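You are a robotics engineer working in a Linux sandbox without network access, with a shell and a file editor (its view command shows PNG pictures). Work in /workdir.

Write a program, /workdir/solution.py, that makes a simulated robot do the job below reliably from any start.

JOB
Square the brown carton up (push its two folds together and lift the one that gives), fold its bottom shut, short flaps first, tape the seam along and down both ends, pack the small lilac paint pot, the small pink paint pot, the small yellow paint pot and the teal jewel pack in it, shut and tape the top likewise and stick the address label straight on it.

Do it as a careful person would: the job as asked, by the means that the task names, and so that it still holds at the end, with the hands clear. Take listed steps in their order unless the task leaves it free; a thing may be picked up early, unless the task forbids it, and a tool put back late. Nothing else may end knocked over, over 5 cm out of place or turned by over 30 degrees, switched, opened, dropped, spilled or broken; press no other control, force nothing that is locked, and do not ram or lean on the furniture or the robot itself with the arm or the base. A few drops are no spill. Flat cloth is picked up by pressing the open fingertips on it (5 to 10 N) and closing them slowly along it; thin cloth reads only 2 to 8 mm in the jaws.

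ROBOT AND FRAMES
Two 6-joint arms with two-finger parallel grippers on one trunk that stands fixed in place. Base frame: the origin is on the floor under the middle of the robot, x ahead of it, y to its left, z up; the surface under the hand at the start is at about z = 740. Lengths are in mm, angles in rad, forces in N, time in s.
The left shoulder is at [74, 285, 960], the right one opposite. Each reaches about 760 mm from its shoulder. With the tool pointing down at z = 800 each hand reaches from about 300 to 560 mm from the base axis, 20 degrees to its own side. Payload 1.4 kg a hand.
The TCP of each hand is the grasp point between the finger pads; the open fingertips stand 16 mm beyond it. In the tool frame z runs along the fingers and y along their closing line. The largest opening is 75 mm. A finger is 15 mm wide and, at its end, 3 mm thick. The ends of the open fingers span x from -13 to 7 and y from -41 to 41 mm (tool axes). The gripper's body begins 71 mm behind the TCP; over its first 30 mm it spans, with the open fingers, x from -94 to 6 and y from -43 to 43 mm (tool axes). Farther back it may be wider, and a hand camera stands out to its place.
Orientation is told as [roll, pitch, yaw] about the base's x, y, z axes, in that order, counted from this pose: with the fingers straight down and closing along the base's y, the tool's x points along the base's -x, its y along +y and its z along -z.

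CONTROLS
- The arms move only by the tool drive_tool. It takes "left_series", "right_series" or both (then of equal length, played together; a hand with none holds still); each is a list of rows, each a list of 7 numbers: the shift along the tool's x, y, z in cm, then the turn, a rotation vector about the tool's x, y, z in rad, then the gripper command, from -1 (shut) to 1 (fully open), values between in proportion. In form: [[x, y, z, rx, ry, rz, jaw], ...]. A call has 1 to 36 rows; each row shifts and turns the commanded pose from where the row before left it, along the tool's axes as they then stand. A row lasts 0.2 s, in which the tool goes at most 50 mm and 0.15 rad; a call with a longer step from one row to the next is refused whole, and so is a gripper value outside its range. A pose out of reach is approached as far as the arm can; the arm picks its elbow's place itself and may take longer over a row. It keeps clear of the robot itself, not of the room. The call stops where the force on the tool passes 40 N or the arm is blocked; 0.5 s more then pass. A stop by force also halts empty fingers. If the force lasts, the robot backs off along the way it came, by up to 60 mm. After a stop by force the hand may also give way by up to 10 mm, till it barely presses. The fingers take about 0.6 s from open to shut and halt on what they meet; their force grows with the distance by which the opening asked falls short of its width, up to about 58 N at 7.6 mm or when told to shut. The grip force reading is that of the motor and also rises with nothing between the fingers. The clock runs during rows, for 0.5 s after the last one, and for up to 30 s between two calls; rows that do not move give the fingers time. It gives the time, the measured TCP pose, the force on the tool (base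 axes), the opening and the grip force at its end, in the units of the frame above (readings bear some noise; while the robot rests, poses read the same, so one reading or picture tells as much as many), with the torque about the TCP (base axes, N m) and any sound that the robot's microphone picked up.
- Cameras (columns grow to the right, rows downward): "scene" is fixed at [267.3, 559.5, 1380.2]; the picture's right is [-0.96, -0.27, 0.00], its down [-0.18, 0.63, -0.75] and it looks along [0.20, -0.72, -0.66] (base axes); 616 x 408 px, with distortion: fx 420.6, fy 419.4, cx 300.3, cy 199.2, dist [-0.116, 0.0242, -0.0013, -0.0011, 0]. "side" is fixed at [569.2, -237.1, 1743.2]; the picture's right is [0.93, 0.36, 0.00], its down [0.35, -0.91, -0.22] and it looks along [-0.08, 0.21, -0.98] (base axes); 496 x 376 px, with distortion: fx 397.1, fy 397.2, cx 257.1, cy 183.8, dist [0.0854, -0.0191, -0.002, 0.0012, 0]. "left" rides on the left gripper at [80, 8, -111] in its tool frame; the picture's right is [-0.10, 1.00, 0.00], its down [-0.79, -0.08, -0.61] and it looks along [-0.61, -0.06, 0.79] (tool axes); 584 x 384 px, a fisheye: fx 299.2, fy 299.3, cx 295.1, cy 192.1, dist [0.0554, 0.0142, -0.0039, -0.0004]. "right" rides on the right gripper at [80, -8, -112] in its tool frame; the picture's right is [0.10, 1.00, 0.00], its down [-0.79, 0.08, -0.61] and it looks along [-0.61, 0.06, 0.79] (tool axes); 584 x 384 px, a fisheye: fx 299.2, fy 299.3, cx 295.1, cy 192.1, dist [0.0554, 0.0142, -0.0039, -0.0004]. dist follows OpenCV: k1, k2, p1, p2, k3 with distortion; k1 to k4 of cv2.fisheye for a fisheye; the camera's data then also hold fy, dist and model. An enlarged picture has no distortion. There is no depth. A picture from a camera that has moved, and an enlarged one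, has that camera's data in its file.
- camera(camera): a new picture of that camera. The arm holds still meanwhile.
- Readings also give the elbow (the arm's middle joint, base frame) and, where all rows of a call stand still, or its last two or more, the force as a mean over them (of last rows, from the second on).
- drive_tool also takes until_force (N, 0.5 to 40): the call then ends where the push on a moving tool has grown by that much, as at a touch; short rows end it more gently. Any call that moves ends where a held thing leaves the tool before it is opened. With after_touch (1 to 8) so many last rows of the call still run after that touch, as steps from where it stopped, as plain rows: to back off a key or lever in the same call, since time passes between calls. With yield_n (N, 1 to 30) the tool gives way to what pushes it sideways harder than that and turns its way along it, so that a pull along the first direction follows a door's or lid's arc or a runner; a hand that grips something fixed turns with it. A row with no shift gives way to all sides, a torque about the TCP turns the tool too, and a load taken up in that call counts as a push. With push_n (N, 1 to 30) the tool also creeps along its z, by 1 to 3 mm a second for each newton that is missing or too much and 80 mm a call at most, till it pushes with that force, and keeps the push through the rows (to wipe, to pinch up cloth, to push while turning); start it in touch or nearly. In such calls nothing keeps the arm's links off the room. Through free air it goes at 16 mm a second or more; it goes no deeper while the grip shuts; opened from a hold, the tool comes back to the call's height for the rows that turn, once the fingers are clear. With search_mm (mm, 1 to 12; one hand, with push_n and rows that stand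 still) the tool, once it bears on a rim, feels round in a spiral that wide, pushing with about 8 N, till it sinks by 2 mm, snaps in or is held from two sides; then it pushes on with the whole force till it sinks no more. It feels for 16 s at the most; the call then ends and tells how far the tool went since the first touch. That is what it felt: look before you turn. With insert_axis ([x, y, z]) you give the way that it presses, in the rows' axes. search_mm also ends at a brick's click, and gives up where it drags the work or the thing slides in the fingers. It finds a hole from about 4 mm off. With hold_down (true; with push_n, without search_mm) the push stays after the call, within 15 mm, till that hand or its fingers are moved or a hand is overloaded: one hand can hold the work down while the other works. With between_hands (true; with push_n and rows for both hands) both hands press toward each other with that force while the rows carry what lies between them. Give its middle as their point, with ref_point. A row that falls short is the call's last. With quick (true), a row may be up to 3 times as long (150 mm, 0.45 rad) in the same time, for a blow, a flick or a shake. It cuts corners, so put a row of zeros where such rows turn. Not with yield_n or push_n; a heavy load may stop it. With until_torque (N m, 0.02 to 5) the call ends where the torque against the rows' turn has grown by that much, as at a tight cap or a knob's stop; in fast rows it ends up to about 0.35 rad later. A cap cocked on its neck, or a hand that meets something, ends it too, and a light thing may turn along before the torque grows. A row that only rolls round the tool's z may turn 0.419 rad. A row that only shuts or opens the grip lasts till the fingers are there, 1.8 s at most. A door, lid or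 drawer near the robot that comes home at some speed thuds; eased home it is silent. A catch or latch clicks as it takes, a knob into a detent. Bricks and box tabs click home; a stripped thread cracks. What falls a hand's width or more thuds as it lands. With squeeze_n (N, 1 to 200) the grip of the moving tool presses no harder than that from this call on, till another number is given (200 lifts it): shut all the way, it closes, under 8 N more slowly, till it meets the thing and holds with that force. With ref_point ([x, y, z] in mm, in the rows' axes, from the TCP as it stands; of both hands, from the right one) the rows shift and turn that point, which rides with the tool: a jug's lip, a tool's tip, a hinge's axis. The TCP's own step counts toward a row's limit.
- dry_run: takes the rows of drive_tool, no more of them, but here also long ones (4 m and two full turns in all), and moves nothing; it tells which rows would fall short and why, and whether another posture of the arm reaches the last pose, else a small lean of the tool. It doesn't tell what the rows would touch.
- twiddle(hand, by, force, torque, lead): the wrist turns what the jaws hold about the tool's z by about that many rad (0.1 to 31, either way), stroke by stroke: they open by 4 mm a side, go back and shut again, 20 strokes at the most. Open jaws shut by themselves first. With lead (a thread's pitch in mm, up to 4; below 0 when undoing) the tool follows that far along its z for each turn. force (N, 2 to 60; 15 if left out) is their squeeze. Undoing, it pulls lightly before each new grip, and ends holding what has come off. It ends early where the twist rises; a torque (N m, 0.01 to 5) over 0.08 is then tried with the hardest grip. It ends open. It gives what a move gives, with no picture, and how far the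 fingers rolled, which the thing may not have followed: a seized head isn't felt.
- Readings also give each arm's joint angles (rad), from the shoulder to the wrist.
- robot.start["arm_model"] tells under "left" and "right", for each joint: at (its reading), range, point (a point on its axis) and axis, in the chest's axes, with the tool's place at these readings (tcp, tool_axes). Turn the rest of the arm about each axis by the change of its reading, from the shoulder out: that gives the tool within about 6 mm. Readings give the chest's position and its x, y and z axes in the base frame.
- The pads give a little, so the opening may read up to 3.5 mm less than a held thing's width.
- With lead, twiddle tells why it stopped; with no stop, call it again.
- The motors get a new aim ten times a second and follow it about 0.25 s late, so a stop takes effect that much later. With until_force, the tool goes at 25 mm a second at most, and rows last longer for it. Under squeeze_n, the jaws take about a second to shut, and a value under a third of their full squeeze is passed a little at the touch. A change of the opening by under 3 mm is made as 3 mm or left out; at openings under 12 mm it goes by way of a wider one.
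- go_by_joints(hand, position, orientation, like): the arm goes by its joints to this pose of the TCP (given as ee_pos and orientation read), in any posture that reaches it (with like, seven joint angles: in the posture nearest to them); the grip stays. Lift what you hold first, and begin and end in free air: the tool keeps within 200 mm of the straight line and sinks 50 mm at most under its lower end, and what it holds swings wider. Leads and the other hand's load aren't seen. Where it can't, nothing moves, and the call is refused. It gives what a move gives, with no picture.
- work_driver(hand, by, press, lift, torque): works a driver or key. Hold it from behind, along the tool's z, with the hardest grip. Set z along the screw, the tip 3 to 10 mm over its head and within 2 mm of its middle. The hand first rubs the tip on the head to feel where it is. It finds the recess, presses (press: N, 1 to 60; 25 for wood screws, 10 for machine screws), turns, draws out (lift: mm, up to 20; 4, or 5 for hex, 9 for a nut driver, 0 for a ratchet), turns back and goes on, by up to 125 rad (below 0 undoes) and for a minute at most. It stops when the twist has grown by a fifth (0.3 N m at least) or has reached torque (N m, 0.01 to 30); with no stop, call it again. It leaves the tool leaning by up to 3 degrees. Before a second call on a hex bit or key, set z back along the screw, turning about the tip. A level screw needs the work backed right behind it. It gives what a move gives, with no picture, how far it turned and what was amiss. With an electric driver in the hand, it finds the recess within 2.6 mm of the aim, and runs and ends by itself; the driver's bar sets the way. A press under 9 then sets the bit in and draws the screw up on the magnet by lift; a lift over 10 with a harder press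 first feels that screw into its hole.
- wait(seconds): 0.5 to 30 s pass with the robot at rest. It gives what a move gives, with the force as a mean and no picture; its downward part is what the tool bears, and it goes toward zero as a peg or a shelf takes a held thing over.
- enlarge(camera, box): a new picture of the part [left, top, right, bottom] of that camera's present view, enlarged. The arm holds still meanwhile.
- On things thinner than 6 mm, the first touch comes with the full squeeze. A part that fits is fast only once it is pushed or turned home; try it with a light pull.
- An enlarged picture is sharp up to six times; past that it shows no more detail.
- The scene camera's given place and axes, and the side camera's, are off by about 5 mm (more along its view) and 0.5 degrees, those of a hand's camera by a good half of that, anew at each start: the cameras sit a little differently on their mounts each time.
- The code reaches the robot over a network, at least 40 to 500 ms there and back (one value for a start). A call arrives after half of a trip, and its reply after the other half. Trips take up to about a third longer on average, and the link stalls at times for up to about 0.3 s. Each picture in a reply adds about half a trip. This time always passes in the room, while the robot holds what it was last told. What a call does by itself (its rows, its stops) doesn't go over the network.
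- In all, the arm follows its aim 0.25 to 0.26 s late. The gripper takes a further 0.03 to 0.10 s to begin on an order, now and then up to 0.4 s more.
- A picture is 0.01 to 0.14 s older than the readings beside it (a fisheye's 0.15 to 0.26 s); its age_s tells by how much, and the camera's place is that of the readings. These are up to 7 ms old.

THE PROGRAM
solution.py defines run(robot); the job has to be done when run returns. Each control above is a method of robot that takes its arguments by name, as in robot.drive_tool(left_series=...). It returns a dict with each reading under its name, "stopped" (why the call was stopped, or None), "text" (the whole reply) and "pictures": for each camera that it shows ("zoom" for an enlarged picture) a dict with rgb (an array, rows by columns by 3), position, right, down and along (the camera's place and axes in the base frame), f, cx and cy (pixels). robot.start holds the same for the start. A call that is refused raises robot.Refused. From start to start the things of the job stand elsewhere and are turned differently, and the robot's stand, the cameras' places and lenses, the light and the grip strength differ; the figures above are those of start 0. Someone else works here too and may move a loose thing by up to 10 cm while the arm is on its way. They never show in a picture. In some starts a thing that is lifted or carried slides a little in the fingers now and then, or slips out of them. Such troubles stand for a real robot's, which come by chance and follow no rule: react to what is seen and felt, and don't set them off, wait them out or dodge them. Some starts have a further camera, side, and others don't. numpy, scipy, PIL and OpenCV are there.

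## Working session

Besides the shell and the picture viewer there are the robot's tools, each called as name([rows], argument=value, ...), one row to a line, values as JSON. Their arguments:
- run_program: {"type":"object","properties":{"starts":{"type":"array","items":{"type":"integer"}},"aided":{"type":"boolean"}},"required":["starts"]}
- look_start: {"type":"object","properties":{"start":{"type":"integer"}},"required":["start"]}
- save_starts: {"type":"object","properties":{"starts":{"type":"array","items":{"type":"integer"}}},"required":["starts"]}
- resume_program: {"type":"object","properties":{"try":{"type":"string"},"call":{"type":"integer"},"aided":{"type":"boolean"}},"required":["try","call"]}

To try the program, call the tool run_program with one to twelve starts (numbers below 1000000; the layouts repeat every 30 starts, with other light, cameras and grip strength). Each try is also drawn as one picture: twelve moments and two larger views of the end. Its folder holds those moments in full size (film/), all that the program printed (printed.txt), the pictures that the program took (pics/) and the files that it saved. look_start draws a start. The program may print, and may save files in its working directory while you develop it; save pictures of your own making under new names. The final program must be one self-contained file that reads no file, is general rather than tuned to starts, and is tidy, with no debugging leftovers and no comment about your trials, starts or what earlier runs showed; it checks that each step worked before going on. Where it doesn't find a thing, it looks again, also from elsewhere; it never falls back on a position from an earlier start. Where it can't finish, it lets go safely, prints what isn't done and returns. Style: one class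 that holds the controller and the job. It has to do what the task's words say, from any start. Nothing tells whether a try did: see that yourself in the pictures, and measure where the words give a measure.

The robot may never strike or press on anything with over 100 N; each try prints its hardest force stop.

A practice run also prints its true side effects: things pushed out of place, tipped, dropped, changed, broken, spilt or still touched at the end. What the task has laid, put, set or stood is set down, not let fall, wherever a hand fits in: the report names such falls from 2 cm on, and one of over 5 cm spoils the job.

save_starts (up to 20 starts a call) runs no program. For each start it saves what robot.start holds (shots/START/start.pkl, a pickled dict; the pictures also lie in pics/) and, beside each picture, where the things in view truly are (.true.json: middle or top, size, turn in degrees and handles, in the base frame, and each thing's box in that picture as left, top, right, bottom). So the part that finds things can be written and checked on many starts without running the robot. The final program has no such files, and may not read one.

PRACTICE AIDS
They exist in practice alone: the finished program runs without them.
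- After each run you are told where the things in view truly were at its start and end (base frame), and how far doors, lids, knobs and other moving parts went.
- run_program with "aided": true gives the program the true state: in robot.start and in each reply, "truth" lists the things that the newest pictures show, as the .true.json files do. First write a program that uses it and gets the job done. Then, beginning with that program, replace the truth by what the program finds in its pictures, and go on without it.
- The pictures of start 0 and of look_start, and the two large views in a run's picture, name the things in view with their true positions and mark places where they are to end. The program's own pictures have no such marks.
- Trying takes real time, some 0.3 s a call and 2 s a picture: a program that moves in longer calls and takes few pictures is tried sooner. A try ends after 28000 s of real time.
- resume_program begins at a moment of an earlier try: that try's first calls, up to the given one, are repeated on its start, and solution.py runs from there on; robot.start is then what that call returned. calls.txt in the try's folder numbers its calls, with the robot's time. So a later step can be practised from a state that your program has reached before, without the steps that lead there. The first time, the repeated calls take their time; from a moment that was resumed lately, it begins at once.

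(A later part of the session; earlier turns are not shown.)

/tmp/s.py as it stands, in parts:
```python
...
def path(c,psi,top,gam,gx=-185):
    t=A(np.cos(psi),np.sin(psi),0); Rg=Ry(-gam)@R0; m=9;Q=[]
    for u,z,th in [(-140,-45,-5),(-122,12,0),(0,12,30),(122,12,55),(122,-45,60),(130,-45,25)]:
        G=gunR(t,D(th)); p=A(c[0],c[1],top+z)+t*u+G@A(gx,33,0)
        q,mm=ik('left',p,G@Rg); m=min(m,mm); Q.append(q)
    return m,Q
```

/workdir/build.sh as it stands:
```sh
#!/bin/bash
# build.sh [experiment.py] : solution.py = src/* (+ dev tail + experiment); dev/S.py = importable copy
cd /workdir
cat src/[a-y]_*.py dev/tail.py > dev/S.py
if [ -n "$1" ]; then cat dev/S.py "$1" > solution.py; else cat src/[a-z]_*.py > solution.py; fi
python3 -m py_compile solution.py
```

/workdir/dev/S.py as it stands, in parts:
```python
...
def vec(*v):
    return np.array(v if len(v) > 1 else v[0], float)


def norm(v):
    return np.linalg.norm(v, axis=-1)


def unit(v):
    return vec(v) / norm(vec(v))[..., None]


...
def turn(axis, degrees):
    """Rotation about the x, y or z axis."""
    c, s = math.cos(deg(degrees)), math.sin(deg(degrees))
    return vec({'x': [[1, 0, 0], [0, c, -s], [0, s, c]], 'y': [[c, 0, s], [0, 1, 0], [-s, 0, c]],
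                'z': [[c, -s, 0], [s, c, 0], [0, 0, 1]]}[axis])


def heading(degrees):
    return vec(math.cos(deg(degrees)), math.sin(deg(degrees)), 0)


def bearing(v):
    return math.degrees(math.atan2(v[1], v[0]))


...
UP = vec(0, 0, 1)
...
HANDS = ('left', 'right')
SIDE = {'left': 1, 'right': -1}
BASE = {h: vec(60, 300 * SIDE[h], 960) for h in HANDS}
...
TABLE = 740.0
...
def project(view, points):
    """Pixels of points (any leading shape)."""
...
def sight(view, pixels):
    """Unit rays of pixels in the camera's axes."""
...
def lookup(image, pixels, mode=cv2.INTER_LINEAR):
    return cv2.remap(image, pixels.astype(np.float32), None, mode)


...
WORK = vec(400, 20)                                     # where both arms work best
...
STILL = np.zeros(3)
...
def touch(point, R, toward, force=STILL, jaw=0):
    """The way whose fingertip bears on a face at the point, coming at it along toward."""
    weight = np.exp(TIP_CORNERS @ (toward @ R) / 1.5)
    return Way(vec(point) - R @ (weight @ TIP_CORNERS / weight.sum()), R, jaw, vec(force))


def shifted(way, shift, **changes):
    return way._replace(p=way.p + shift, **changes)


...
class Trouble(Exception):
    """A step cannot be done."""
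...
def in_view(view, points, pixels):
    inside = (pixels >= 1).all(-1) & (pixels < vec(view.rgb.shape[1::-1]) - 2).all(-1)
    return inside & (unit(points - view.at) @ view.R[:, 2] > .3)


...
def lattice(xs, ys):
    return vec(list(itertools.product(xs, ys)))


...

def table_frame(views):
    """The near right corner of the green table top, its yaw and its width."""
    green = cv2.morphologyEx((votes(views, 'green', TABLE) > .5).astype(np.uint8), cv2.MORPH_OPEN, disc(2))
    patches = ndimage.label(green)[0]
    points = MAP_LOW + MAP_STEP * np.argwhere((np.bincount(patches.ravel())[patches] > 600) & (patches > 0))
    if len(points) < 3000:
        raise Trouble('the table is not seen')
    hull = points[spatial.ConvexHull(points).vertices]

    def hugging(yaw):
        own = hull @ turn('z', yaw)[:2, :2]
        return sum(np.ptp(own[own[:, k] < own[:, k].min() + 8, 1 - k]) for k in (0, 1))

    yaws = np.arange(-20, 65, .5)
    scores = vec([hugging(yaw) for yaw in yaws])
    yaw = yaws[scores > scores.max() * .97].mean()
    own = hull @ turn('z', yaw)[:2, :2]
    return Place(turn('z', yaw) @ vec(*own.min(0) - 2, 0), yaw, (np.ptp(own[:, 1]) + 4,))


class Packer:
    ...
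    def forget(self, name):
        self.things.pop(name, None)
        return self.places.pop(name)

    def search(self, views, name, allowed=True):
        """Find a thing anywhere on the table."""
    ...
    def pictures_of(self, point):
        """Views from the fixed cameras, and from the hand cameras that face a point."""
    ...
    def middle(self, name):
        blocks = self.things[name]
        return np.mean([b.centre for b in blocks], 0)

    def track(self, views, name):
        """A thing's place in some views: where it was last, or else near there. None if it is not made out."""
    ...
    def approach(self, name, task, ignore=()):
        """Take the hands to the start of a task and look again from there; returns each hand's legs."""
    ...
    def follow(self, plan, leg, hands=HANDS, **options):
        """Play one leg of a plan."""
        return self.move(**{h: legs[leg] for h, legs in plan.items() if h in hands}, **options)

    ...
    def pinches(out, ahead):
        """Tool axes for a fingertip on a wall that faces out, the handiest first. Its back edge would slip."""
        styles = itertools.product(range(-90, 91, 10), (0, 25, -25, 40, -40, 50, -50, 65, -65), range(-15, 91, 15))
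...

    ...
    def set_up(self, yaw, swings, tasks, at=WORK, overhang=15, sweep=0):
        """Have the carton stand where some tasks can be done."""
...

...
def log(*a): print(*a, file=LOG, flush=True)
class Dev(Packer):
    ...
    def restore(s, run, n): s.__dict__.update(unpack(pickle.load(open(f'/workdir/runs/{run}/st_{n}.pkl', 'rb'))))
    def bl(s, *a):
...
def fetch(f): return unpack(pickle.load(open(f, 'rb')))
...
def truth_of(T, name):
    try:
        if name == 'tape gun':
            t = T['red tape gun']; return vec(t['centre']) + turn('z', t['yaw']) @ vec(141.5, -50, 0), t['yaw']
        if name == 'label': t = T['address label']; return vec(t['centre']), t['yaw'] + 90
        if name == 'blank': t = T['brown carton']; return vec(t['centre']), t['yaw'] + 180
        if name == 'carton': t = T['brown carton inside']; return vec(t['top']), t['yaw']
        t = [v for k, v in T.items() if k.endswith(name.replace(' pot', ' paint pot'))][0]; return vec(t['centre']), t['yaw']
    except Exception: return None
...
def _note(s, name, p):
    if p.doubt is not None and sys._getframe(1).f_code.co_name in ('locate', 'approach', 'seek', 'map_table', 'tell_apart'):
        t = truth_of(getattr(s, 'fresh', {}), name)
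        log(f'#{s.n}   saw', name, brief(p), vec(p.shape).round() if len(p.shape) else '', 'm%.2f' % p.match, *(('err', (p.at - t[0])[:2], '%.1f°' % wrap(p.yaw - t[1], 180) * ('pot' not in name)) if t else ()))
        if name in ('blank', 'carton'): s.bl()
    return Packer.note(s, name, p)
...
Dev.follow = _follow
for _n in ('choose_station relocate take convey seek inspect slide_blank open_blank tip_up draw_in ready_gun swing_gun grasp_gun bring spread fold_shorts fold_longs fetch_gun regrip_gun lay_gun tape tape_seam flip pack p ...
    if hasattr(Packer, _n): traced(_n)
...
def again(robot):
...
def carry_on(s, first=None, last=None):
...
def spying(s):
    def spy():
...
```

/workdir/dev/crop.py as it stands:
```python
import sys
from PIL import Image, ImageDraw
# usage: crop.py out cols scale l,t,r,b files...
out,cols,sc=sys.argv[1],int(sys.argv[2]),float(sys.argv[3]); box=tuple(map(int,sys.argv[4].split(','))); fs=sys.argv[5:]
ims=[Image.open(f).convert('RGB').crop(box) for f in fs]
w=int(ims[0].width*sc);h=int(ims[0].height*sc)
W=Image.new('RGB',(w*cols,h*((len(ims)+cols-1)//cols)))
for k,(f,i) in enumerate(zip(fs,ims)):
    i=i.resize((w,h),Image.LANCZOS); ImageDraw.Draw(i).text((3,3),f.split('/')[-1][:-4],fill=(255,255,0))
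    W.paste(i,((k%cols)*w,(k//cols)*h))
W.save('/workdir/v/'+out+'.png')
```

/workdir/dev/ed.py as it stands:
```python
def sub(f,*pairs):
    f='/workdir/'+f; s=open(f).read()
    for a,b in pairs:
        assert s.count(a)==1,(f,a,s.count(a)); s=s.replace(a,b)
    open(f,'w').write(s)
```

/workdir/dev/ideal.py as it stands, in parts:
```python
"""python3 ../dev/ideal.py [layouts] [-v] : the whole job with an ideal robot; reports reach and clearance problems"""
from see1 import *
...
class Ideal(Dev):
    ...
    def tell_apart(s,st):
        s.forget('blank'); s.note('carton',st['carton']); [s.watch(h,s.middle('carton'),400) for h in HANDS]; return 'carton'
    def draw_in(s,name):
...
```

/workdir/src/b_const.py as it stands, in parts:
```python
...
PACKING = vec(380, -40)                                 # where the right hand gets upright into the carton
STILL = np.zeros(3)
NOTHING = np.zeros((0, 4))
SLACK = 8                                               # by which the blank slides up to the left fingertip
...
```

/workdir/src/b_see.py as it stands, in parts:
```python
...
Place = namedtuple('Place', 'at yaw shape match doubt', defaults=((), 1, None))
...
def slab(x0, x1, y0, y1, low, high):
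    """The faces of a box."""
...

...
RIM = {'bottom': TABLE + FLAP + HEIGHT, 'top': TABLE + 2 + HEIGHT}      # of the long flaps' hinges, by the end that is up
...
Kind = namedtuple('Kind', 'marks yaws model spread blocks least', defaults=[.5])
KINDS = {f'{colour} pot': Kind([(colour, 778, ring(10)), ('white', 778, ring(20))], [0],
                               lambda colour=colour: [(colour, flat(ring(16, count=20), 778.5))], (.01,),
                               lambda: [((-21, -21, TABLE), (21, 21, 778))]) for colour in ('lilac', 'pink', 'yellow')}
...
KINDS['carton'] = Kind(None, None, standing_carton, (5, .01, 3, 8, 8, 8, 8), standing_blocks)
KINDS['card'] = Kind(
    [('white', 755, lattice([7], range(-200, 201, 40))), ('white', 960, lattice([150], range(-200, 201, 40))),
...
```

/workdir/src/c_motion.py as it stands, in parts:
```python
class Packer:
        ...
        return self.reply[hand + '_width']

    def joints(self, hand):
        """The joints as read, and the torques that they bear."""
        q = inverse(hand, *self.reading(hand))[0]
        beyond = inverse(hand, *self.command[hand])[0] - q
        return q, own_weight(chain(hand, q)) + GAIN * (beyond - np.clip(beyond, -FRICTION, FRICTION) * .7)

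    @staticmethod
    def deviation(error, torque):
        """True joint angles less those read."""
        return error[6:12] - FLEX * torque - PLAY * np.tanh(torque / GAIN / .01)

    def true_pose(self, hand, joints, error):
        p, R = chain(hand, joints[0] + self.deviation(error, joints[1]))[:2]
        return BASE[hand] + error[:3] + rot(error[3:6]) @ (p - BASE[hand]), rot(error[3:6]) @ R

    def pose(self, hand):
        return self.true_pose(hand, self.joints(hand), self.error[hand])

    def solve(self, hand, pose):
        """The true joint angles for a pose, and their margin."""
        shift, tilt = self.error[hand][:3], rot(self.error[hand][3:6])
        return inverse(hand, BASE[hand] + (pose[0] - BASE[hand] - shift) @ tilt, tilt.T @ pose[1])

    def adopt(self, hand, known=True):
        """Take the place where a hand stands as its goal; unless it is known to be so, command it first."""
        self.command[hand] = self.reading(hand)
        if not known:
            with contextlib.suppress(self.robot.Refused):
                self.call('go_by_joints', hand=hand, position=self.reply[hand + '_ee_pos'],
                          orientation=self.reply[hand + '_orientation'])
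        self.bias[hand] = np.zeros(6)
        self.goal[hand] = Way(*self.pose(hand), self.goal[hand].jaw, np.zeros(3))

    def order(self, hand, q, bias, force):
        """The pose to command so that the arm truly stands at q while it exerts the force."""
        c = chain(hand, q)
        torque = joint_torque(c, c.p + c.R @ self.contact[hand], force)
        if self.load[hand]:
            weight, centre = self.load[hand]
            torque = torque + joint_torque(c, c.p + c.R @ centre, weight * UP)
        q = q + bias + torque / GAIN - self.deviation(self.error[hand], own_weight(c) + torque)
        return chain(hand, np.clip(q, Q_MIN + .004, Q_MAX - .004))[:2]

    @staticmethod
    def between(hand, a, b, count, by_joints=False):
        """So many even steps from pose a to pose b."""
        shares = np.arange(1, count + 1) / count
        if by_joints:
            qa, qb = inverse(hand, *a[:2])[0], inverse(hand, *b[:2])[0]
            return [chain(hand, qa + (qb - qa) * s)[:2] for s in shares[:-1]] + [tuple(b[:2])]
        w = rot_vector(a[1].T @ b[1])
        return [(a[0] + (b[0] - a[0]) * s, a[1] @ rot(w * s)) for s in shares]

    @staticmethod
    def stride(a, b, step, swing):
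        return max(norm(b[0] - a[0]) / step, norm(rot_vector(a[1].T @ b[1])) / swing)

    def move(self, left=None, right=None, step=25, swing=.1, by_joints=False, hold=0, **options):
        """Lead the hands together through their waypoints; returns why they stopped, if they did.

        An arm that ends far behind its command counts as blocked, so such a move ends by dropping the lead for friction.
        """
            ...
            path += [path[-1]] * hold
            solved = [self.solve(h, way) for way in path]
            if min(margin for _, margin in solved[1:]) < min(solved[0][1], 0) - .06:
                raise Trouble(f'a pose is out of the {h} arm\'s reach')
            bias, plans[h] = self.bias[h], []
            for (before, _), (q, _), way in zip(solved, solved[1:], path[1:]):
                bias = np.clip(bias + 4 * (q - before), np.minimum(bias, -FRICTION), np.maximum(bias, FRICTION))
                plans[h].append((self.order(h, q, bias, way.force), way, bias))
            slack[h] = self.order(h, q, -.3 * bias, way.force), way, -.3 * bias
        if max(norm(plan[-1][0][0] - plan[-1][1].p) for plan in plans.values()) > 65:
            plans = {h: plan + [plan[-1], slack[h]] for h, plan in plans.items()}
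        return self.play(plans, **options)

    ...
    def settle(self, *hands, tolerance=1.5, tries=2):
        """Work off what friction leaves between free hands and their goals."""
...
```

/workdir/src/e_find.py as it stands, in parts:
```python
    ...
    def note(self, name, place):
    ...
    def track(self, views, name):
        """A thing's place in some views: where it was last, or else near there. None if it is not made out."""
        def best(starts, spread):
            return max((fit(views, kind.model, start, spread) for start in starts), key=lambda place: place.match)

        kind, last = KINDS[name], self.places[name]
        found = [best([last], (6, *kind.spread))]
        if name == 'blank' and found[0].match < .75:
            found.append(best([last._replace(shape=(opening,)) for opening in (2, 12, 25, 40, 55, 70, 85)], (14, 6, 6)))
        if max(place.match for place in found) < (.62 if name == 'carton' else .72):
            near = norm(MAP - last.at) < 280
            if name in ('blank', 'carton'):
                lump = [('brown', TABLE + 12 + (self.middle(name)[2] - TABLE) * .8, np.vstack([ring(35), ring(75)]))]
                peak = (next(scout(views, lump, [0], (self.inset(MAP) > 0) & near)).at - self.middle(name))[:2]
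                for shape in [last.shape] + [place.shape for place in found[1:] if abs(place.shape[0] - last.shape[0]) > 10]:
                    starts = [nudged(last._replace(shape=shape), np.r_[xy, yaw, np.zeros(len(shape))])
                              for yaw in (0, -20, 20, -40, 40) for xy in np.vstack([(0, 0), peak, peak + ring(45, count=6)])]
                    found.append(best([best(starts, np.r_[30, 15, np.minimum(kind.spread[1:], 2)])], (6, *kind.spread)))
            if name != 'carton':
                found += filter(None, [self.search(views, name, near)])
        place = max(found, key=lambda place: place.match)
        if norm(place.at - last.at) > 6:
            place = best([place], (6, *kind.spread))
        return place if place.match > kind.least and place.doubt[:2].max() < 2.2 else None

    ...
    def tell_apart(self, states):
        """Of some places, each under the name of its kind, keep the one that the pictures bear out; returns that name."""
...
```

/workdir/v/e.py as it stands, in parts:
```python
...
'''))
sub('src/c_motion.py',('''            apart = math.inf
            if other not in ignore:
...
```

```bash
cd /workdir; python3 - <<'E'
import sys; sys.path.insert(0,'dev')
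from ed import sub
sub('src/c_motion.py',("self.order(h, q, -.3 * bias, way.force), way, -.3 * bias","self.order(h, q, -bias / 2, way.force), way, -bias / 2"))
sub('src/b_see.py',("KINDS['card'] = Kind(","""KINDS['upended carton'] = Kind(None, None, lambda: [('brown', slab(-100, 78, -78.5, 78.5, TABLE, 967))], (5,),
                               lambda: [((-102, -80, TABLE), (80, 80, 968))])
KINDS['card'] = Kind("""))
sub('src/e_find.py',("(.62 if name == 'carton' else .72)","(.72 if kind.marks else .62)"),
("if name in ('blank', 'carton'):","if name == 'blank' or not kind.marks:"),("            if name != 'carton':\n","            if kind.marks:\n"))
s=open('src/k_pack.py').read()
a=s.index("    @staticmethod\n    def flipping"); b=s.index("    @staticmethod\n    def lowering")
s=s[:a]+'''    @staticmethod
    def flipping(hand, R, upended):
        """Pinched near its near end, the carton swings down, is set on its far edge and rolls on onto its taped bottom.

        One that has come to stand on its far end is pinched at the same spot, and goes on from there.
        """
        out = vec(0, SIDE[hand], 0)

        def pinch(x, z, spin, gap=0, force=5.5):
            return touch(vec(x, 0, z) + out * (78.5 + gap), turn('y', spin) @ R, -out, -force * out)

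        first, *lift = [(-15, 932, -25)] if upended else [(-85, 826, 0), (-70, 880, -5), (-40, 935, -15)]
        arc = [(-15 + 220 * s, TABLE + 220 * c, 10) for c, s, _ in map(heading, (10, 20, 30, 38))]
        return ([shifted(pinch(*first, 35, 0), 12 * UP)], [pinch(*first, 12, 0)], [pinch(*first)],
                [pinch(*point) for point in (*lift, (-15, 972, -25), (-15, 972, 10))],
                [pinch(*point) for point in (*arc, (125, 880, 10), (125, 838, 10))], [pinch(125, 838, 10, 0, 0), pinch(125, 845, 10, 40, 0)])

    def turning(self, upended=False):
        return {h: (self.flipping, [(R, upended) for R in self.pinches(vec(0, SIDE[h], 0), bearing(vec(*WORK, 0) - BASE[h]) - 25)])
                for h in HANDS}

    def flip(self):
        kinds = 'carton', 'upended carton'
        for _ in range(4):
            states = {name: self.places[name] for name in kinds if name in self.places}
            name = self.tell_apart(states) if len(states) > 1 else next(iter(states))
            if name == 'carton':
                self.set_up(25, range(-24, 25, 6), [self.turning()], sweep=50)
            plan, place = self.approach(name, self.turning(name != 'carton')), self.places[name]
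            self.follow(plan, 1, step=12)
            self.settle(*HANDS)
            self.follow(plan, 2, step=4, hold=2)
            self.follow(plan, 3, step=7, swing=.05, hold=3)
            lost = norm(self.pose('left')[0] - self.pose('right')[0]) < norm(self.goal['left'].p - self.goal['right'].p) - 18
            if lost:
                self.move(**{h: shifted(self.goal[h], 40 * SIDE[h] * heading(place.yaw + 90), force=STILL) for h in HANDS})
            else:
                self.follow(plan, 4, step=6, swing=.05, hold=3)
                self.follow(plan, 5, step=10)
            upright = Place(place.at + 38 * heading(place.yaw), place.yaw, (RIM['top'], 90, 0, 0, 0, 0))
            if self.tell_apart(dict(zip(kinds, (upright, Place(place.at, place.yaw))))) == 'carton':
                now = self.places['carton']
                if not lost and (now.at - place.at) @ heading(place.yaw) < 125:
                    return
                self.note('carton', now._replace(shape=(RIM['bottom'], 90, 90, 90, 90, 90)))
        raise Trouble('the carton does not turn over')

'''+s[b:]
open('src/k_pack.py','w').write(s)
E
grep -n "tell_apart" src/h_erect.py; ./build.sh x/e2.py; for r in runs/103_start*; do echo $r $(grep -A40 "> flip" $r/log.txt | grep -A4 "leg 5" | grep saw | head -1 | cut -c1-110); done; ls runs/103_start64/views | sed -n 150,165p
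```

```text
130:        return self.tell_apart({'blank': lying, 'carton': standing}) == 'carton'
runs/103_start64 #480 saw carton (427 64 33°) [843. 87. -1. -0. 0. 0.] m0.74 err [-2.6 1.2] -2.2°
runs/103_start67 #669 saw carton (446 13 14°) [843. 88. -3. -2. 0. 2.] m0.81 err [-7.1 3.3] -0.5°
runs/103_start71 #387 saw carton (430 34 21°) [843. 89. -2. -1. 2. 0.] m0.75 err [-1.3 3. ] -0.4°
runs/103_start77 #393 saw carton (440 0 27°) [843. 88. -0. 0. 1. -0.] m0.78 err [9.3 7.2] 1.3°
runs/103_start79 #416 saw carton (432 35 30°) [843. 87. -0. -1. 0. 0.] m0.83
runs/103_start81 #390 saw carton (429 57 31°) [843. 87. -1. -0. 1. 1.] m0.73 err [-3.8 0.9] -0.4°
runs/103_start84 #373 saw carton (428 34 27°) [843. 87. -0. -0. 1. 0.] m0.79 err [-0.1 1.9] -0.0°
runs/103_start93 #418 saw carton (430 10 22°) [843. 89. -1. -1. 1. 1.] m0.80 err [0.8 1.7] 0.2°
339_side.pkl
340_left.pkl
358_scene.pkl
359_side.pkl
360_left.pkl
362_scene.pkl
363_side.pkl
364_left.pkl
375_left.pkl
376_scene.pkl
379_scene.pkl
380_side.pkl
386_scene.pkl
387_side.pkl
388_right.pkl
432_scene.pkl
```

```bash
cd /workdir; python3 - <<'E'
import sys; sys.path.insert(0,'dev')
from ed import sub
s=open('src/k_pack.py').read()
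a=s.index("    def flip(self):"); b=s.index("    @staticmethod\n    def lowering")
s=s[:a]+'''    def roll_over(self, name):
        """One try at turning the carton; notes the places at which it may then stand."""
        plan, place = self.approach(name, self.turning(name != 'carton')), self.places[name]
        self.follow(plan, 1, step=12)
        self.settle(*HANDS)
        self.follow(plan, 2, step=4, hold=2)
        self.follow(plan, 3, step=7, swing=.05, hold=3)
        if norm(self.pose('left')[0] - self.pose('right')[0]) < norm(self.goal['left'].p - self.goal['right'].p) - 18:
            self.move(**{h: shifted(self.goal[h], 40 * SIDE[h] * heading(place.yaw + 90), force=STILL) for h in HANDS})
            self.note('carton', Place(place.at, place.yaw, BOTTOM_UP))
        else:
            self.follow(plan, 4, step=6, swing=.05, hold=3)
            self.follow(plan, 5, step=10)
            self.note('carton', Place(place.at + 38 * heading(place.yaw), place.yaw, UPRIGHT))
        self.station = self.note('upended carton', Place(place.at, place.yaw))

    def flip(self):
        """Turn the carton onto its taped bottom. If it lands far ahead, it has been carried there without turning."""
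        for tries_left in range(4, -1, -1):
            states = {name: self.places[name] for name in ('carton', 'upended carton') if name in self.places}
            name = self.tell_apart(states) if len(states) > 1 else next(iter(states))
            place = self.places[name]
            if name == 'carton' and place.shape[0] < 880:
                if (place.at - self.station.at) @ heading(place.yaw) < 125:
                    return
                self.note(name, place._replace(shape=BOTTOM_UP))
            if tries_left:
                if name == 'carton':
                    self.set_up(25, range(-24, 25, 6), [self.turning()], sweep=50)
                self.roll_over(name)
        raise Trouble('the carton does not turn over')

'''+s[b:]
open('src/k_pack.py','w').write(s)
sub('src/b_const.py',("STILL = np.zeros(3)\n","BOTTOM_UP, UPRIGHT = (RIM['bottom'], 90, 90, 90, 90, 90), (RIM['top'], 90, 0, 0, 0, 0)      # the carton with its bottom shut\nSTILL = np.zeros(3)\n"))
E
ls src; grep -n "^RIM" src/*; cat build.sh | tail -3
```

```text
a_math.py
b_const.py
b_see.py
c_motion.py
d_calib.py
e_find.py
f_plan.py
g_goods.py
h_erect.py
i_fold.py
j_tape.py
k_pack.py
l_label.py
m_job.py
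z_run.py
src/b_see.py:183:RIM = {'bottom': TABLE + FLAP + HEIGHT, 'top': TABLE + 2 + HEIGHT}      # of the long flaps' hinges, by the end that is up
cat src/[a-y]_*.py dev/tail.py > dev/S.py
if [ -n "$1" ]; then cat dev/S.py "$1" > solution.py; else cat src/[a-z]_*.py > solution.py; fi
python3 -m py_compile solution.py
```

```bash
cd /workdir; python3 - <<'E'
import sys; sys.path.insert(0,'dev')
from ed import sub
sub('src/b_const.py',("BOTTOM_UP, UPRIGHT = (RIM['bottom'], 90, 90, 90, 90, 90), (RIM['top'], 90, 0, 0, 0, 0)      # the carton with its bottom shut\n",""))
sub('src/b_see.py',("by the end that is up\n","by the end that is up\nBOTTOM_UP, UPRIGHT = (RIM['bottom'], 90, 90, 90, 90, 90), (RIM['top'], 90, 0, 0, 0, 0)      # shapes, with the bottom shut\n"))
sub('dev/ideal.py',("""        s.forget('blank'); s.note""","""        s.forget('blank' if 'blank' in st else 'upended carton'); s.note"""))
sub('dev/tail.py',("if name == 'carton': t = T","if 'carton' in name: t = T"),("if name in ('blank', 'carton'): s.bl()","if name in ('blank', 'carton', 'upended carton'): s.bl()"),("tape_seam flip pack","tape_seam flip roll_over pack"))
E
./build.sh x/e2.py; cd v; cat > up.py <<'E'
import sys; sys.path.insert(0,'../dev')
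from ideal import *
import glob, importlib.util
sp=importlib.util.spec_from_file_location('S2','../dev/S.py'); S2=importlib.util.module_from_spec(sp); sp.loader.exec_module(S2)
for r,n in (('64',480),('67',669),('71',387),('77',393),('79',416),('81',390),('84',373),('93',418)):
    run='103_start'+r; log_=open(f'../runs/{run}/log.txt').read(); k=int(re.search(r'saved turn over at call (\d+)',log_).group(1))
    s=S2.Dev.__new__(S2.Dev); s.restore(run,k); fs=[f for f in sorted(glob.glob(f'../runs/{run}/views/*.pkl')) if n-3<=int(f.split('/')[-1].split('_')[0])<=n]
    views=[S2.fetch(f)[0] for f in fs]; c=s.places['carton']; s.note('upended carton',S2.Place(c.at-38*heading(c.yaw),c.yaw)); t=time.process_time()
    u=s.track(views,'upended carton'); print(r,len(views),'%.2f'%c.match,u and '%.2f'%u.match,'%.1fs'%(time.process_time()-t))
E
python3 up.py
```

```text
64 4 0.74 None 3.0s
67 4 0.81 None 2.9s
71 4 0.75 None 2.8s
77 4 0.78 None 3.1s
79 4 0.83 None 3.1s
81 4 0.73 None 3.0s
84 4 0.79 None 3.0s
93 4 0.80 None 2.8s
```

```bash
cd /workdir; grep "saved shut bottom" runs/103_start*/log.txt | cut -c1-100; cat > x/t7.py <<'E'
def run(robot):
    s = again(robot); s.verbose = False; spying(s); n = [0]
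    def follow(s, plan, leg, *a, f=Dev.follow, **k):
        if leg == 3 and 'roll_over' in [x.name for x in traceback.extract_stack()] and not n[0]:
            n[0] = 1; across = heading(s.places['carton'].yaw + 90)
            s.move(**{h: legs[3][:2] + [shifted(legs[3][2], -25 * UP)] for h, legs in plan.items()}, step=7, swing=.05, hold=5); s.spy()
            s.move(**{h: shifted(s.goal[h], 8 * SIDE[h] * across, force=STILL) for h in HANDS}, hold=5); s.spy()
            s.move(**{h: shifted(s.goal[h], 45 * UP) for h in HANDS}); s.move(**{h: plan[h][3][-1]._replace(p=plan[h][3][-1].p + 20 * UP) for h in HANDS}, hold=3)
            s.goal = {h: s.goal[h]._replace(p=s.goal[h].p + 10 * SIDE[h] * across) for h in HANDS}
            return
        return f(s, plan, leg, *a, **k)
    Dev.follow = follow
    carry_on(s, 3, 4)
E
./build.sh x/t7.py
```

```text
runs/103_start64/log.txt:== saved shut bottom at call 435 t 713.1
runs/103_start67/log.txt:== saved shut bottom at call 643 t 1151.8
runs/103_start71/log.txt:== saved shut bottom at call 361 t 757.0
runs/103_start77/log.txt:== saved shut bottom at call 367 t 634.7
runs/103_start79/log.txt:== saved shut bottom at call 391 t 700.3
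runs/103_start81/log.txt:== saved shut bottom at call 364 t 616.5
runs/103_start84/log.txt:== saved shut bottom at call 347 t 655.5
runs/103_start93/log.txt:== saved shut bottom at call 392 t 703.3
```

```bash
cd /workdir; sed -i '/s.goal = {h: s.goal/d' x/t7.py; ./build.sh x/t7.py
```

```text
(no output)
```

resume_program(try="103_start84", call=347, aided=true)

```text
start 84: the program ran to its end; ended at 838 s after 111 calls; force stops 0; side effects: none; picture: runs/110_start84/film.png
truly, at the start (base frame, mm): brown carton middle [411.0, 33.0, 742.0], turned -72.0 degrees; small lilac paint pot middle [312.0, -321.0, 759.0], turned 157.0 degrees; brown carton inside top [368.0, 19.0, 818.0], turned -72.0 degrees; small pink paint pot middle [469.0, -315.0, 759.0], turned -79.0 degrees; small yellow paint pot middle [297.0, -185.0, 759.0], turned -104.0 degrees; teal jewel pack middle [377.0, -411.0, 753.0], turned 26.0 degrees; address label middle [601.0, -312.0, 815.0], turned -96.0 degrees; brown carton left bottom flap middle [319.0, 39.0, 748.0], turned to 0.0 degrees (shut 90.0, open 0.0); brown carton front bottom flap middle [326.0, 5.0, 742.0], turned to 0.0 degrees (shut 90.0, open 0.0); brown carton left wall middle [400.0, 66.0, 748.0], turned to 2.0 degrees (shut 90.0, open 0.0); brown carton back bottom flap middle [374.0, -138.0, 751.0], turned to 0.0 degrees (shut 90.0, open 0.0); brown carton left top flap middle [480.0, 93.0, 748.0], turned to 0.0 degrees (shut 90.0, open 0.0); brown carton back wall middle [458.0, -110.0, 751.0], turned to 178.0 degrees (shut 90.0, open 0.0); brown carton front top flap middle [495.0, 61.0, 742.0], turned to 0.0 degrees (shut 90.0, open 0.0); brown carton back top flap middle [542.0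, -82.0, 751.0], turned to 0.0 degrees (shut 90.0, open 0.0); label feeder middle [627.0, -314.0, 777.0], turned -96.0 degrees
truly, at the end (base frame, mm): brown carton middle [428.0, 110.0, 853.0], turned -59.0 degrees; small lilac paint pot middle [312.0, -321.0, 759.0], turned 157.0 degrees; brown carton inside top [430.0, 21.0, 856.0], turned -59.0 degrees; small pink paint pot middle [469.0, -315.0, 759.0], turned -79.0 degrees; small yellow paint pot middle [297.0, -185.0, 759.0], turned -104.0 degrees; teal jewel pack middle [377.0, -411.0, 753.0], turned 26.0 degrees; address label middle [601.0, -312.0, 815.0], turned -96.0 degrees; red tape gun middle [497.0, 321.0, 769.0], turned 6.0 degrees; brown carton front top flap middle [505.0, 155.0, 853.0], turned to 0.8 degrees (shut 90.0, open 0.0); brown carton front bottom flap middle [405.0, 51.0, 855.0], turned to 90.3 degrees (shut 90.0, open 0.0); brown carton left wall middle [466.0, 47.0, 965.0], turned to 87.8 degrees (shut 90.0, open 0.0); brown carton left bottom flap middle [427.0, 24.0, 927.0], turned to 91.8 degrees (shut 90.0, open 0.0); brown carton left top flap middle [538.0, 91.0, 965.0], turned to 1.0 degrees (shut 90.0, open 0.0)
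truly, parts that move: brown carton left bottom flap turns from 90 (shut) to 0 (open) degrees: 0 at the start, -0.1 to 164.8 on the way, 91.8 at the end; brown carton front bottom flap turns from 90 (shut) to 0 (open) degrees: 0 at the start, -0.1 to 90.5 on the way, 90.3 at the end; brown carton left wall turns from 90 (shut) to 0 (open) degrees: 2 at the start, 2 to 135 on the way, 87.8 at the end; brown carton back bottom flap turns from 90 (shut) to 0 (open) degrees: 0 at the start, 0 to 90.4 on the way, 90.2 at the end; brown carton left top flap turns from 90 (shut) to 0 (open) degrees: 0 at the start, 0 to 1 on the way, 1 at the end; brown carton back wall turns from 90 (shut) to 0 (open) degrees: 178 at the start, 45 to 178 on the way, 92.2 at the end; brown carton front top flap turns from 90 (shut) to 0 (open) degrees: 0 at the start, -0.6 to 2.2 on the way, 0.8 at the end; brown carton back top flap turns from 90 (shut) to 0 (open) degrees: 0 at the start, -0.9 to 4 on the way, 1 at the end
Trying to turn the carton over: the right hand cannot get at the upended carton
Trying to turn the carton over: the right hand cannot get at the upended carton
Trying to turn the carton over: the right hand cannot get at the upended carton
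Not done: turn the carton over, pack the goods, shut and tape the top, stick the label on
```

```bash
cd /workdir; grep -v " T: \|leg [12] \|station" runs/110_start84/log.txt | cut -c1-150 | grep -v "saw .* pot\|saw jewel\|now " | head -90; cat runs/110_start84/printed.txt | tail -5
```

```text
resumed /workdir/runs/103_start84/log.txt 347
#347 t657 > flip
#347 t657 >> roll_over carton
#353   saw carton (397 16 27°) [917.  92.  85.  78.  86.  94.] m0.76 err [-5.4 -2.5] -0.2°
#372   saw carton (595 214 25°) [917.  87.  92.  90.  89.  81.] m0.92 err [0.8 2.1] -0.0°
#372 t694 >> bring (400 19 25°)
#378   saw carton (593 215 25°) [917.  87.  91.  90.  90.  83.] m0.83 err [-0.7  3. ] 0.4°
#384   leg 3 l err [-8. -1. -5.] F [ 2.  4. -3.] w0 r err [-4. -1. -4.] F [ 5. -2. -4.] w0 
#386   leg 4 l err [-4. -1. -2.] F [ 2. -2. -2.] w0 r err [-1. -0.  0.] F [-3.  0.  0.] w0 
#391   saw carton (400 17 26°) [917.  89.  86.  90.  86.  79.] m0.76 err [0.8 0.7] 0.7°
#391 t729 >> roll_over carton
#397   saw carton (398 16 26°) [917.  88.  88.  90.  89.  80.] m0.80 err [-1.5  0.2] 1.1°
#405   leg 3 l err [-4.  2. -7.] F [-6.  5. -2.] w0 r err [-4.  2.  2.] F [-2. -6. -2.] w0 
#408   leg 4 l err [-2. -3.  7.] F [-3.  6.  4.] w0 r err [ 9.  4. 22.] F [ 4. -6.  4.] w0 
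#410   leg 5 l err [-4.  0. -6.] F [ 5.  1. -2.] w0 r err [ 0. -1.  5.] F [-9. -2.  1.] w0 
#417   saw upended carton (507 69 30°)  m0.71 err [77.1 47.9] 89.3°
#417 t776 >> roll_over upended carton
!! TROUBLE turn the carton over Trouble('the right hand cannot get at the upended carton') [('flip', 2365), ('roll_over', 2338), ('approach', 1394)]
#417 t776 > withdraw
#420 t791 > flip
#420 t791 >> roll_over upended carton
!! TROUBLE turn the carton over Trouble('the right hand cannot get at the upended carton') [('flip', 2365), ('roll_over', 2338), ('approach', 1394)]
#420 t791 > withdraw
#421 t792 > flip
#421 t792 >> roll_over upended carton
!! TROUBLE turn the carton over Trouble('the right hand cannot get at the upended carton') [('flip', 2365), ('roll_over', 2338), ('approach', 1394)]
#421 t792 > withdraw
#422 t794 > return_gun
#422 t794 >> inspect tape gun
#426   saw tape gun (417 441 69°)  m0.84 err [-3.6 -0.9] 0.0°
#426 t796 >> swing_gun (634 286 6°)
#426 t796 >>> grasp_gun
#430   saw tape gun (414 444 69°)  m0.77 err [-6.2  1.9] 0.4°
#441 t820 >>> lay_gun (634 286 6°)
#451   saw tape gun (644 288 6°)  m0.73 err [0.8 2.3] 0.2°
#451 t829 >> inspect tape gun
#456   saw tape gun (639 284 6°)  m0.89 err [-3.5 -1.9] -0.5°
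== saved put back at call 456 t 833.0
#456 t833 > withdraw
Trying to turn the carton over: the right hand cannot get at the upended carton
Trying to turn the carton over: the right hand cannot get at the upended carton
Trying to turn the carton over: the right hand cannot get at the upended carton
Not done: turn the carton over, pack the goods, shut and tape the top, stick the label on
```

```bash
cd /workdir; sed -n 3,22p runs/110_start84/log.txt | cut -c1-150; grep camera runs/110_start84/calls.txt | awk '$1>353 && $1<412 {printf "%s ", $1}'; cat dev/at.py | head -20
```

```text
#347 t657 >> choose_station carton (400 19 25°) 50 70
    station (397 16 27°) stay
#347 t657 >> roll_over carton
#353   saw carton (397 16 27°) [917.  92.  85.  78.  86.  94.] m0.76 err [-5.4 -2.5] -0.2°
#353 T:  bb=90 fb=90 lb=94 rb=92 bt=1 ft=1 ([402.0, 18.0, 911.0], -153.0) 90
#354   leg 1 l err [-2.  3. -4.] F [-2.  3.  1.] w0 r err [-6. -3.  1.] F [ 1. -1.  2.] w0 
#355 T:  bb=90 fb=90 lb=94 rb=92 bt=1 ft=1 ([402.0, 18.0, 911.0], -153.0) 90
#358   leg 2 l err [ 0.  2. -2.] F [-7. 12.  3.] w0 r err [-3. -3. -3.] F [ 6. -8. -1.] w0 
#359 T:  bb=90 fb=90 lb=94 rb=92 bt=1 ([403.0, 17.0, 911.0], -153.0) 90
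#361 T:  bb=90 fb=90 lb=94 rb=92 ([496.0, 67.0, 931.0], -150.0) 92
#363 T:  fb=90 lb=93 ([594.0, 212.0, 748.0], 25.0) 90
#372   saw carton (595 214 25°) [917.  87.  92.  90.  89.  81.] m0.92 err [0.8 2.1] -0.0°
#372 T:  lb=93 ([594.0, 212.0, 748.0], 25.0) 90
#372 t694 >> choose_station carton (400 19 25°) 50 70
    station (400 19 25°) 
#372 t694 >> bring (400 19 25°)
#378   saw carton (593 215 25°) [917.  87.  91.  90.  90.  83.] m0.83 err [-0.7  3. ] 0.4°
#378 T:  bb=90 fb=90 ([594.0, 212.0, 748.0], 25.0) 90
#379   leg 1 l err [-4. -2.  1.] F [0. 1. 2.] w0 r err [-3.  1.  7.] F [-10.  -6.   1.] w0 
#380 T:  bb=90 fb=90 lb=93 ([594.0, 212.0, 748.0], 25.0) 90
355 359 361 363 369 370 371 372 375 376 377 378 380 383 385 387 388 389 390 391 394 395 396 397 399 403 406 409 411 """at.py run out cols scale l,t,r,b call... : pictures taken by these calls"""
import sys,re,os,subprocess
run=sys.argv[1]; calls=[l.split() for l in open(f'/workdir/runs/{run}/calls.txt') if l[0].isdigit()]
pics=sorted((f for f in os.listdir(f'/workdir/runs/{run}/pics') if f.endswith('png') and not f.startswith('000')),key=lambda f:int(f.split('_')[0]))
shots=[int(c[0]) for c in calls if c[3] in('camera','enlarge')][-len(pics):]; m=dict(zip(shots,pics))
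fs=[f'/workdir/runs/{run}/pics/'+m[int(c)] for c in sys.argv[6:]]
subprocess.run(['python3','/workdir/dev/crop.py',*sys.argv[2:6],*fs])
```

```bash
cd /workdir; python3 dev/at.py 110_start84 a 3 0.8 100,30,560,380 359 361 363 369 371 372 406 409 411
```

```text
(no output)
```

View /workdir/v/a.png

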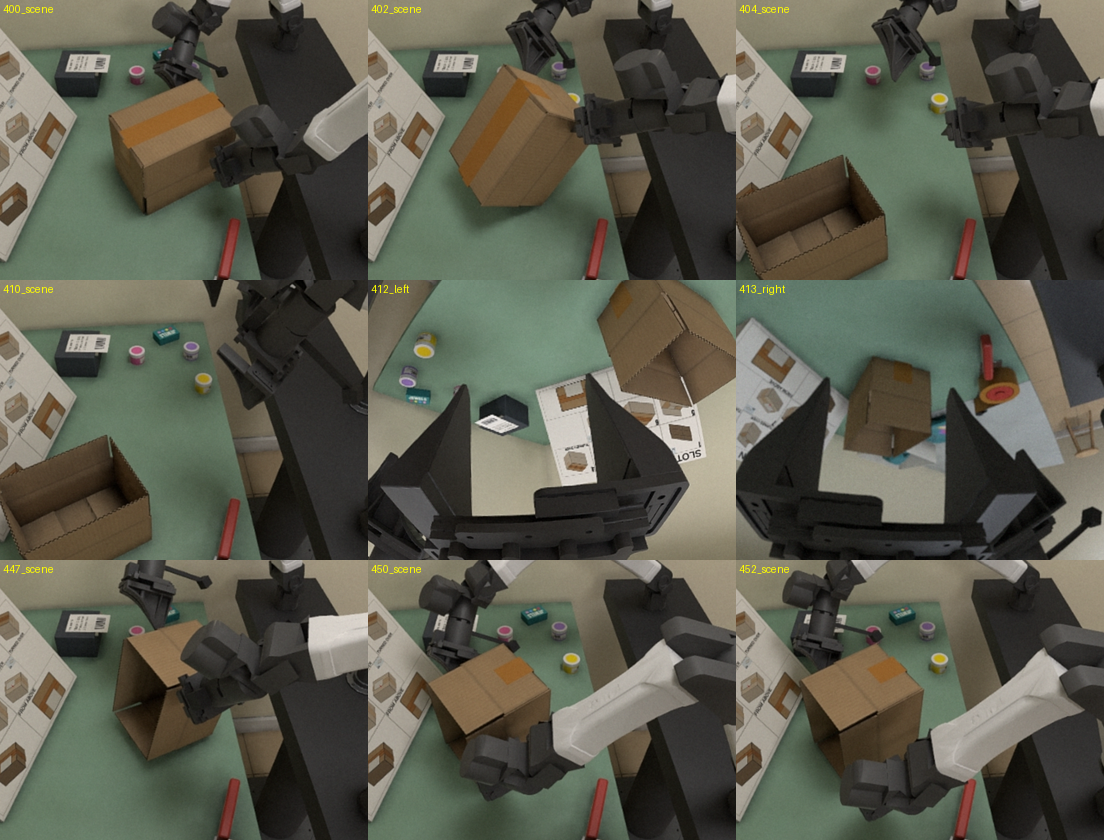

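```bash
cd /workdir; python3 - <<'E'
import sys; sys.path.insert(0,'dev')
from ed import sub
sub('src/b_see.py',("def table_frame(views):",'''def taped(views, place, z):
    """By how much the carton's seam, at height z, shows more orange than the card on either side of it."""
    contrasts = []
    for view in views:
        blues = []
        for lane in ((-6, 0, 6), (-60, -48, 48, 60)):
            points = place.at + z * UP + np.insert(lattice(range(-96, 97, 8), lane), 2, 0, 1) @ turn('z', place.yaw).T
            pixels = project(view, points)
            tint = lookup(view.tint, pixels)[in_view(view, points, pixels)]
            blues.append(tint[(tint[:, 0] > .3) & (tint[:, 1] < 0), 1])
        if min(map(len, blues)) > 25 and unit(view.at - place.at - z * UP)[2] > .3:
            contrasts.append(np.median(blues[1]) - np.median(blues[0]))
    return contrasts


def table_frame(views):'''))
E
./build.sh x/e2.py; cd v; cat > tp.py <<'E'
import sys; sys.path.insert(0,'../dev')
from S import *
import glob
for run in sorted(glob.glob('../runs/10[03]_start*'))+sorted(glob.glob('../runs/096_start*')):
    log_=open(run+'/log.txt').read(); o=run[8:]
    for tag,z in (('shut bottom',919),('turn over',919),('shut top',845)):
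        m=re.search(r'saved %s at call (\d+)'%tag,log_)
        if not m: continue
        k=int(m.group(1)); s=Dev.__new__(Dev); s.restore(run[8:],k)
        fs=[f for f in sorted(glob.glob(f'{run}/views/*.pkl')) if k-3<=int(f.split('/')[-1].split('_')[0])<=k]
        o+=' | '+' '.join('%.2f'%c for c in taped([fetch(f)[0] for f in fs],s.places['carton'],z))
    print(o)
E
python3 tp.py
```

```text
Traceback (most recent call last):
  File "/workdir/v/tp.py", line 11, in <module>
    o+=' | '+' '.join('%.2f'%c for c in taped([fetch(f)[0] for f in fs],s.places['carton'],z))
                                        ~~~~~^^^^^^^^^^^^^^^^^^^^^^^^^^^^^^^^^^^^^^^^^^^^^^^^
  File "/workdir/v/../dev/S.py", line 647, in taped
    tint = lookup(view.tint, pixels)[in_view(view, points, pixels)]
           ~~~~~~^^^^^^^^^^^^^^^^^^^
  File "/workdir/v/../dev/S.py", line 267, in lookup
    return cv2.remap(image, pixels.astype(np.float32), None, mode)
           ~~~~~~~~~^^^^^^^^^^^^^^^^^^^^^^^^^^^^^^^^^^^^^^^^^^^^^^
cv2.error: OpenCV(4.12.0) /io/opencv/modules/imgproc/src/imgwarp.cpp:1821: error: (-215:Assertion failed) ((map1.type() == CV_32FC2 || map1.type() == CV_16SC2) && map2.empty()) || (map1.type() == CV_32FC1 && map2.type() == CV_32FC1) in function 'remap'
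```

```bash
cd /workdir; python3 - <<'E'
import sys; sys.path.insert(0,'dev')
from ed import sub
sub('src/b_see.py',("np.insert(lattice(range(-96, 97, 8), lane), 2, 0, 1) @","np.insert(lattice(range(-96, 97, 8), lane), 2, 0, 1)[None] @"))
E
./build.sh x/e2.py; cd v; python3 tp.py
```

```text
100_start20 | 0.21 | -0.02 | 0.16
100_start22 | 0.45 |  | 
100_start23 | 0.12 | -0.03 | 0.10
100_start25 | -0.03 | -0.02 | 
100_start27 | 0.20 | -0.01 | 0.13
100_start28 | 0.21 | -0.04 | 
100_start29
100_start39 |  |  | 
100_start40
100_start42 | 0.38 | 
100_start44 | 0.38 | -0.02 | 
100_start48 |  | -0.20 | 
103_start64 | 0.34 0.26 0.40 0.59 | 0.07 -0.04 -0.00 -0.01
103_start67 | 0.42 0.25 0.51 0.53 | -0.00 -0.03 0.00 0.00 | 0.43 0.22 0.52 0.55
103_start71 | 0.40 0.03 0.54 0.56 | 0.06 0.11 0.00 -0.00 | 0.37 0.04 0.53 0.57
103_start77 | 0.40 0.51 0.55 | -0.02 -0.21 -0.01 -0.02 | 0.41 0.53 0.56
103_start79 | 0.42 0.36 0.53 0.55 | -0.04 -0.03 -0.01 -0.02 | 0.42 0.30 0.53 0.57
103_start81 | 0.29 0.23 0.39 0.57 | 0.09 -0.03 0.01 -0.01 | 0.25 0.24 0.41 0.56
103_start84 | 0.43 -0.05 0.54 0.56 | 0.01 -0.24 -0.01 -0.02 | 0.42 -0.07 0.52 0.56
103_start93 | 0.44 0.05 0.53 0.54 | 0.15 -0.00 -0.01 -0.02 | 0.43 0.04 0.54 0.55
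096_start14 | 0.43 | 0.00
096_start16 |  | 
096_start18
096_start19 | 0.00 | -0.23 | -0.01
096_start36 |  | -0.13 | -0.02
096_start38 | -0.10 | -0.01
096_start39
096_start40
096_start41 |  | -0.01
096_start42
096_start43 | 0.02 | -0.22
096_start63 | 0.11 | -0.03
```

```bash
cd /workdir; python3 - <<'E'
import sys; sys.path.insert(0,'dev')
from ed import sub
s=open('src/b_see.py').read()
a=s.index("def taped("); b=s.index("def table_frame")
s=s[:a]+'''def bottom_is_up(views, place):
    """Whether the standing carton shows the orange tape along its upper face."""
    for view in views:
        blues = []
        for lane in ((-6, 0, 6), (-60, -48, 48, 60)):
            points = place.at + np.insert(lattice(range(-96, 97, 8), lane), 2, RIM['bottom'], 1)[None] @ turn('z', place.yaw).T
            pixels = project(view, points)
            tint = lookup(view.tint, pixels)[in_view(view, points, pixels)]
            blues.append(tint[(tint[:, 0] > .3) & (tint[:, 1] < 0), 1])
        if min(map(len, blues)) > 25 and np.median(blues[1]) - np.median(blues[0]) > .27:
            return True
    return False


'''+s[b:]
open('src/b_see.py','w').write(s)
s=open('src/k_pack.py').read()
a=s.index("        if norm(self.pose('left')[0] - self.pose('right')[0]) <"); b=s.index("    @staticmethod\n    def lowering")
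s=s[:a]+'''        if norm(self.pose('left')[0] - self.pose('right')[0]) < norm(self.goal['left'].p - self.goal['right'].p) - 18:
            self.move(**{h: shifted(self.goal[h], 40 * SIDE[h] * heading(place.yaw + 90), force=STILL) for h in HANDS})
        else:
            self.follow(plan, 4, step=6, swing=.05, hold=3)
            self.follow(plan, 5, step=10)
        self.note('carton', Place(place.at + 38 * heading(place.yaw), place.yaw, UPRIGHT))
        self.note('upended carton', Place(place.at, place.yaw))

    def flip(self):
        """Turn the carton over, until it stands with its tape out of sight."""
        for tries_left in range(4, -1, -1):
            states = {name: self.places[name] for name in ('carton', 'upended carton') if name in self.places}
            name = self.tell_apart(states) if len(states) > 1 else next(iter(states))
            if name == 'carton' and self.places[name].shape[0] < 880:
                if not bottom_is_up(self.pictures_of(self.middle(name)), self.places[name]):
                    return
                self.note(name, self.places[name]._replace(shape=BOTTOM_UP))
            if tries_left:
                if name == 'carton':
                    self.set_up(25, range(-24, 25, 6), [self.turning()], sweep=50)
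                self.roll_over(name)
        raise Trouble('the carton does not turn over')

'''+s[b:]
open('src/k_pack.py','w').write(s)
E
cat > x/t7.py <<'E'
def run(robot):
    s = again(robot); s.verbose = False; spying(s); n = [0]
    def follow(s, plan, leg, *a, f=Dev.follow, **k):
        if leg == 3 and 'roll_over' in [x.name for x in traceback.extract_stack()] and not n[0]:
            n[0] = 1; across = heading(s.places['carton'].yaw + 90); ahead = heading(s.places['carton'].yaw)
            s.move(**{h: legs[3] + [shifted(legs[3][-1], -15 * UP), shifted(legs[3][2], -50 * ahead - 22 * UP), shifted(legs[3][2], -80 * ahead - 34 * UP)] for h, legs in plan.items()}, step=7, swing=.05, hold=5); s.spy()
            s.move(**{h: shifted(s.goal[h], 8 * SIDE[h] * across, force=STILL) for h in HANDS}, hold=5); s.spy()
            s.move(**{h: shifted(s.goal[h], 60 * UP) for h in HANDS}); s.move(**{h: plan[h][3][-1]._replace(p=plan[h][3][-1].p + 20 * UP) for h in HANDS}, hold=3)
            return
        return f(s, plan, leg, *a, **k)
    Dev.follow = follow
    carry_on(s, 3, 4)
E
./build.sh x/t7.py; cd v; sed -i "s/o+=' | '.*/o+=' | %s'%bottom_is_up([fetch(f)[0] for f in fs],s.places['carton'])/; s/10\[03\]_start\*'))+sorted(glob.glob('..\/runs\/096_start\*'))/103_start*'))/" tp.py; python3 tp.py
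```

```text
103_start64 | True | False
103_start67 | True | False | False
103_start71 | True | False | False
103_start77 | True | False | False
103_start79 | True | False | True
103_start81 | True | False | False
103_start84 | True | False | False
103_start93 | True | False | False
```

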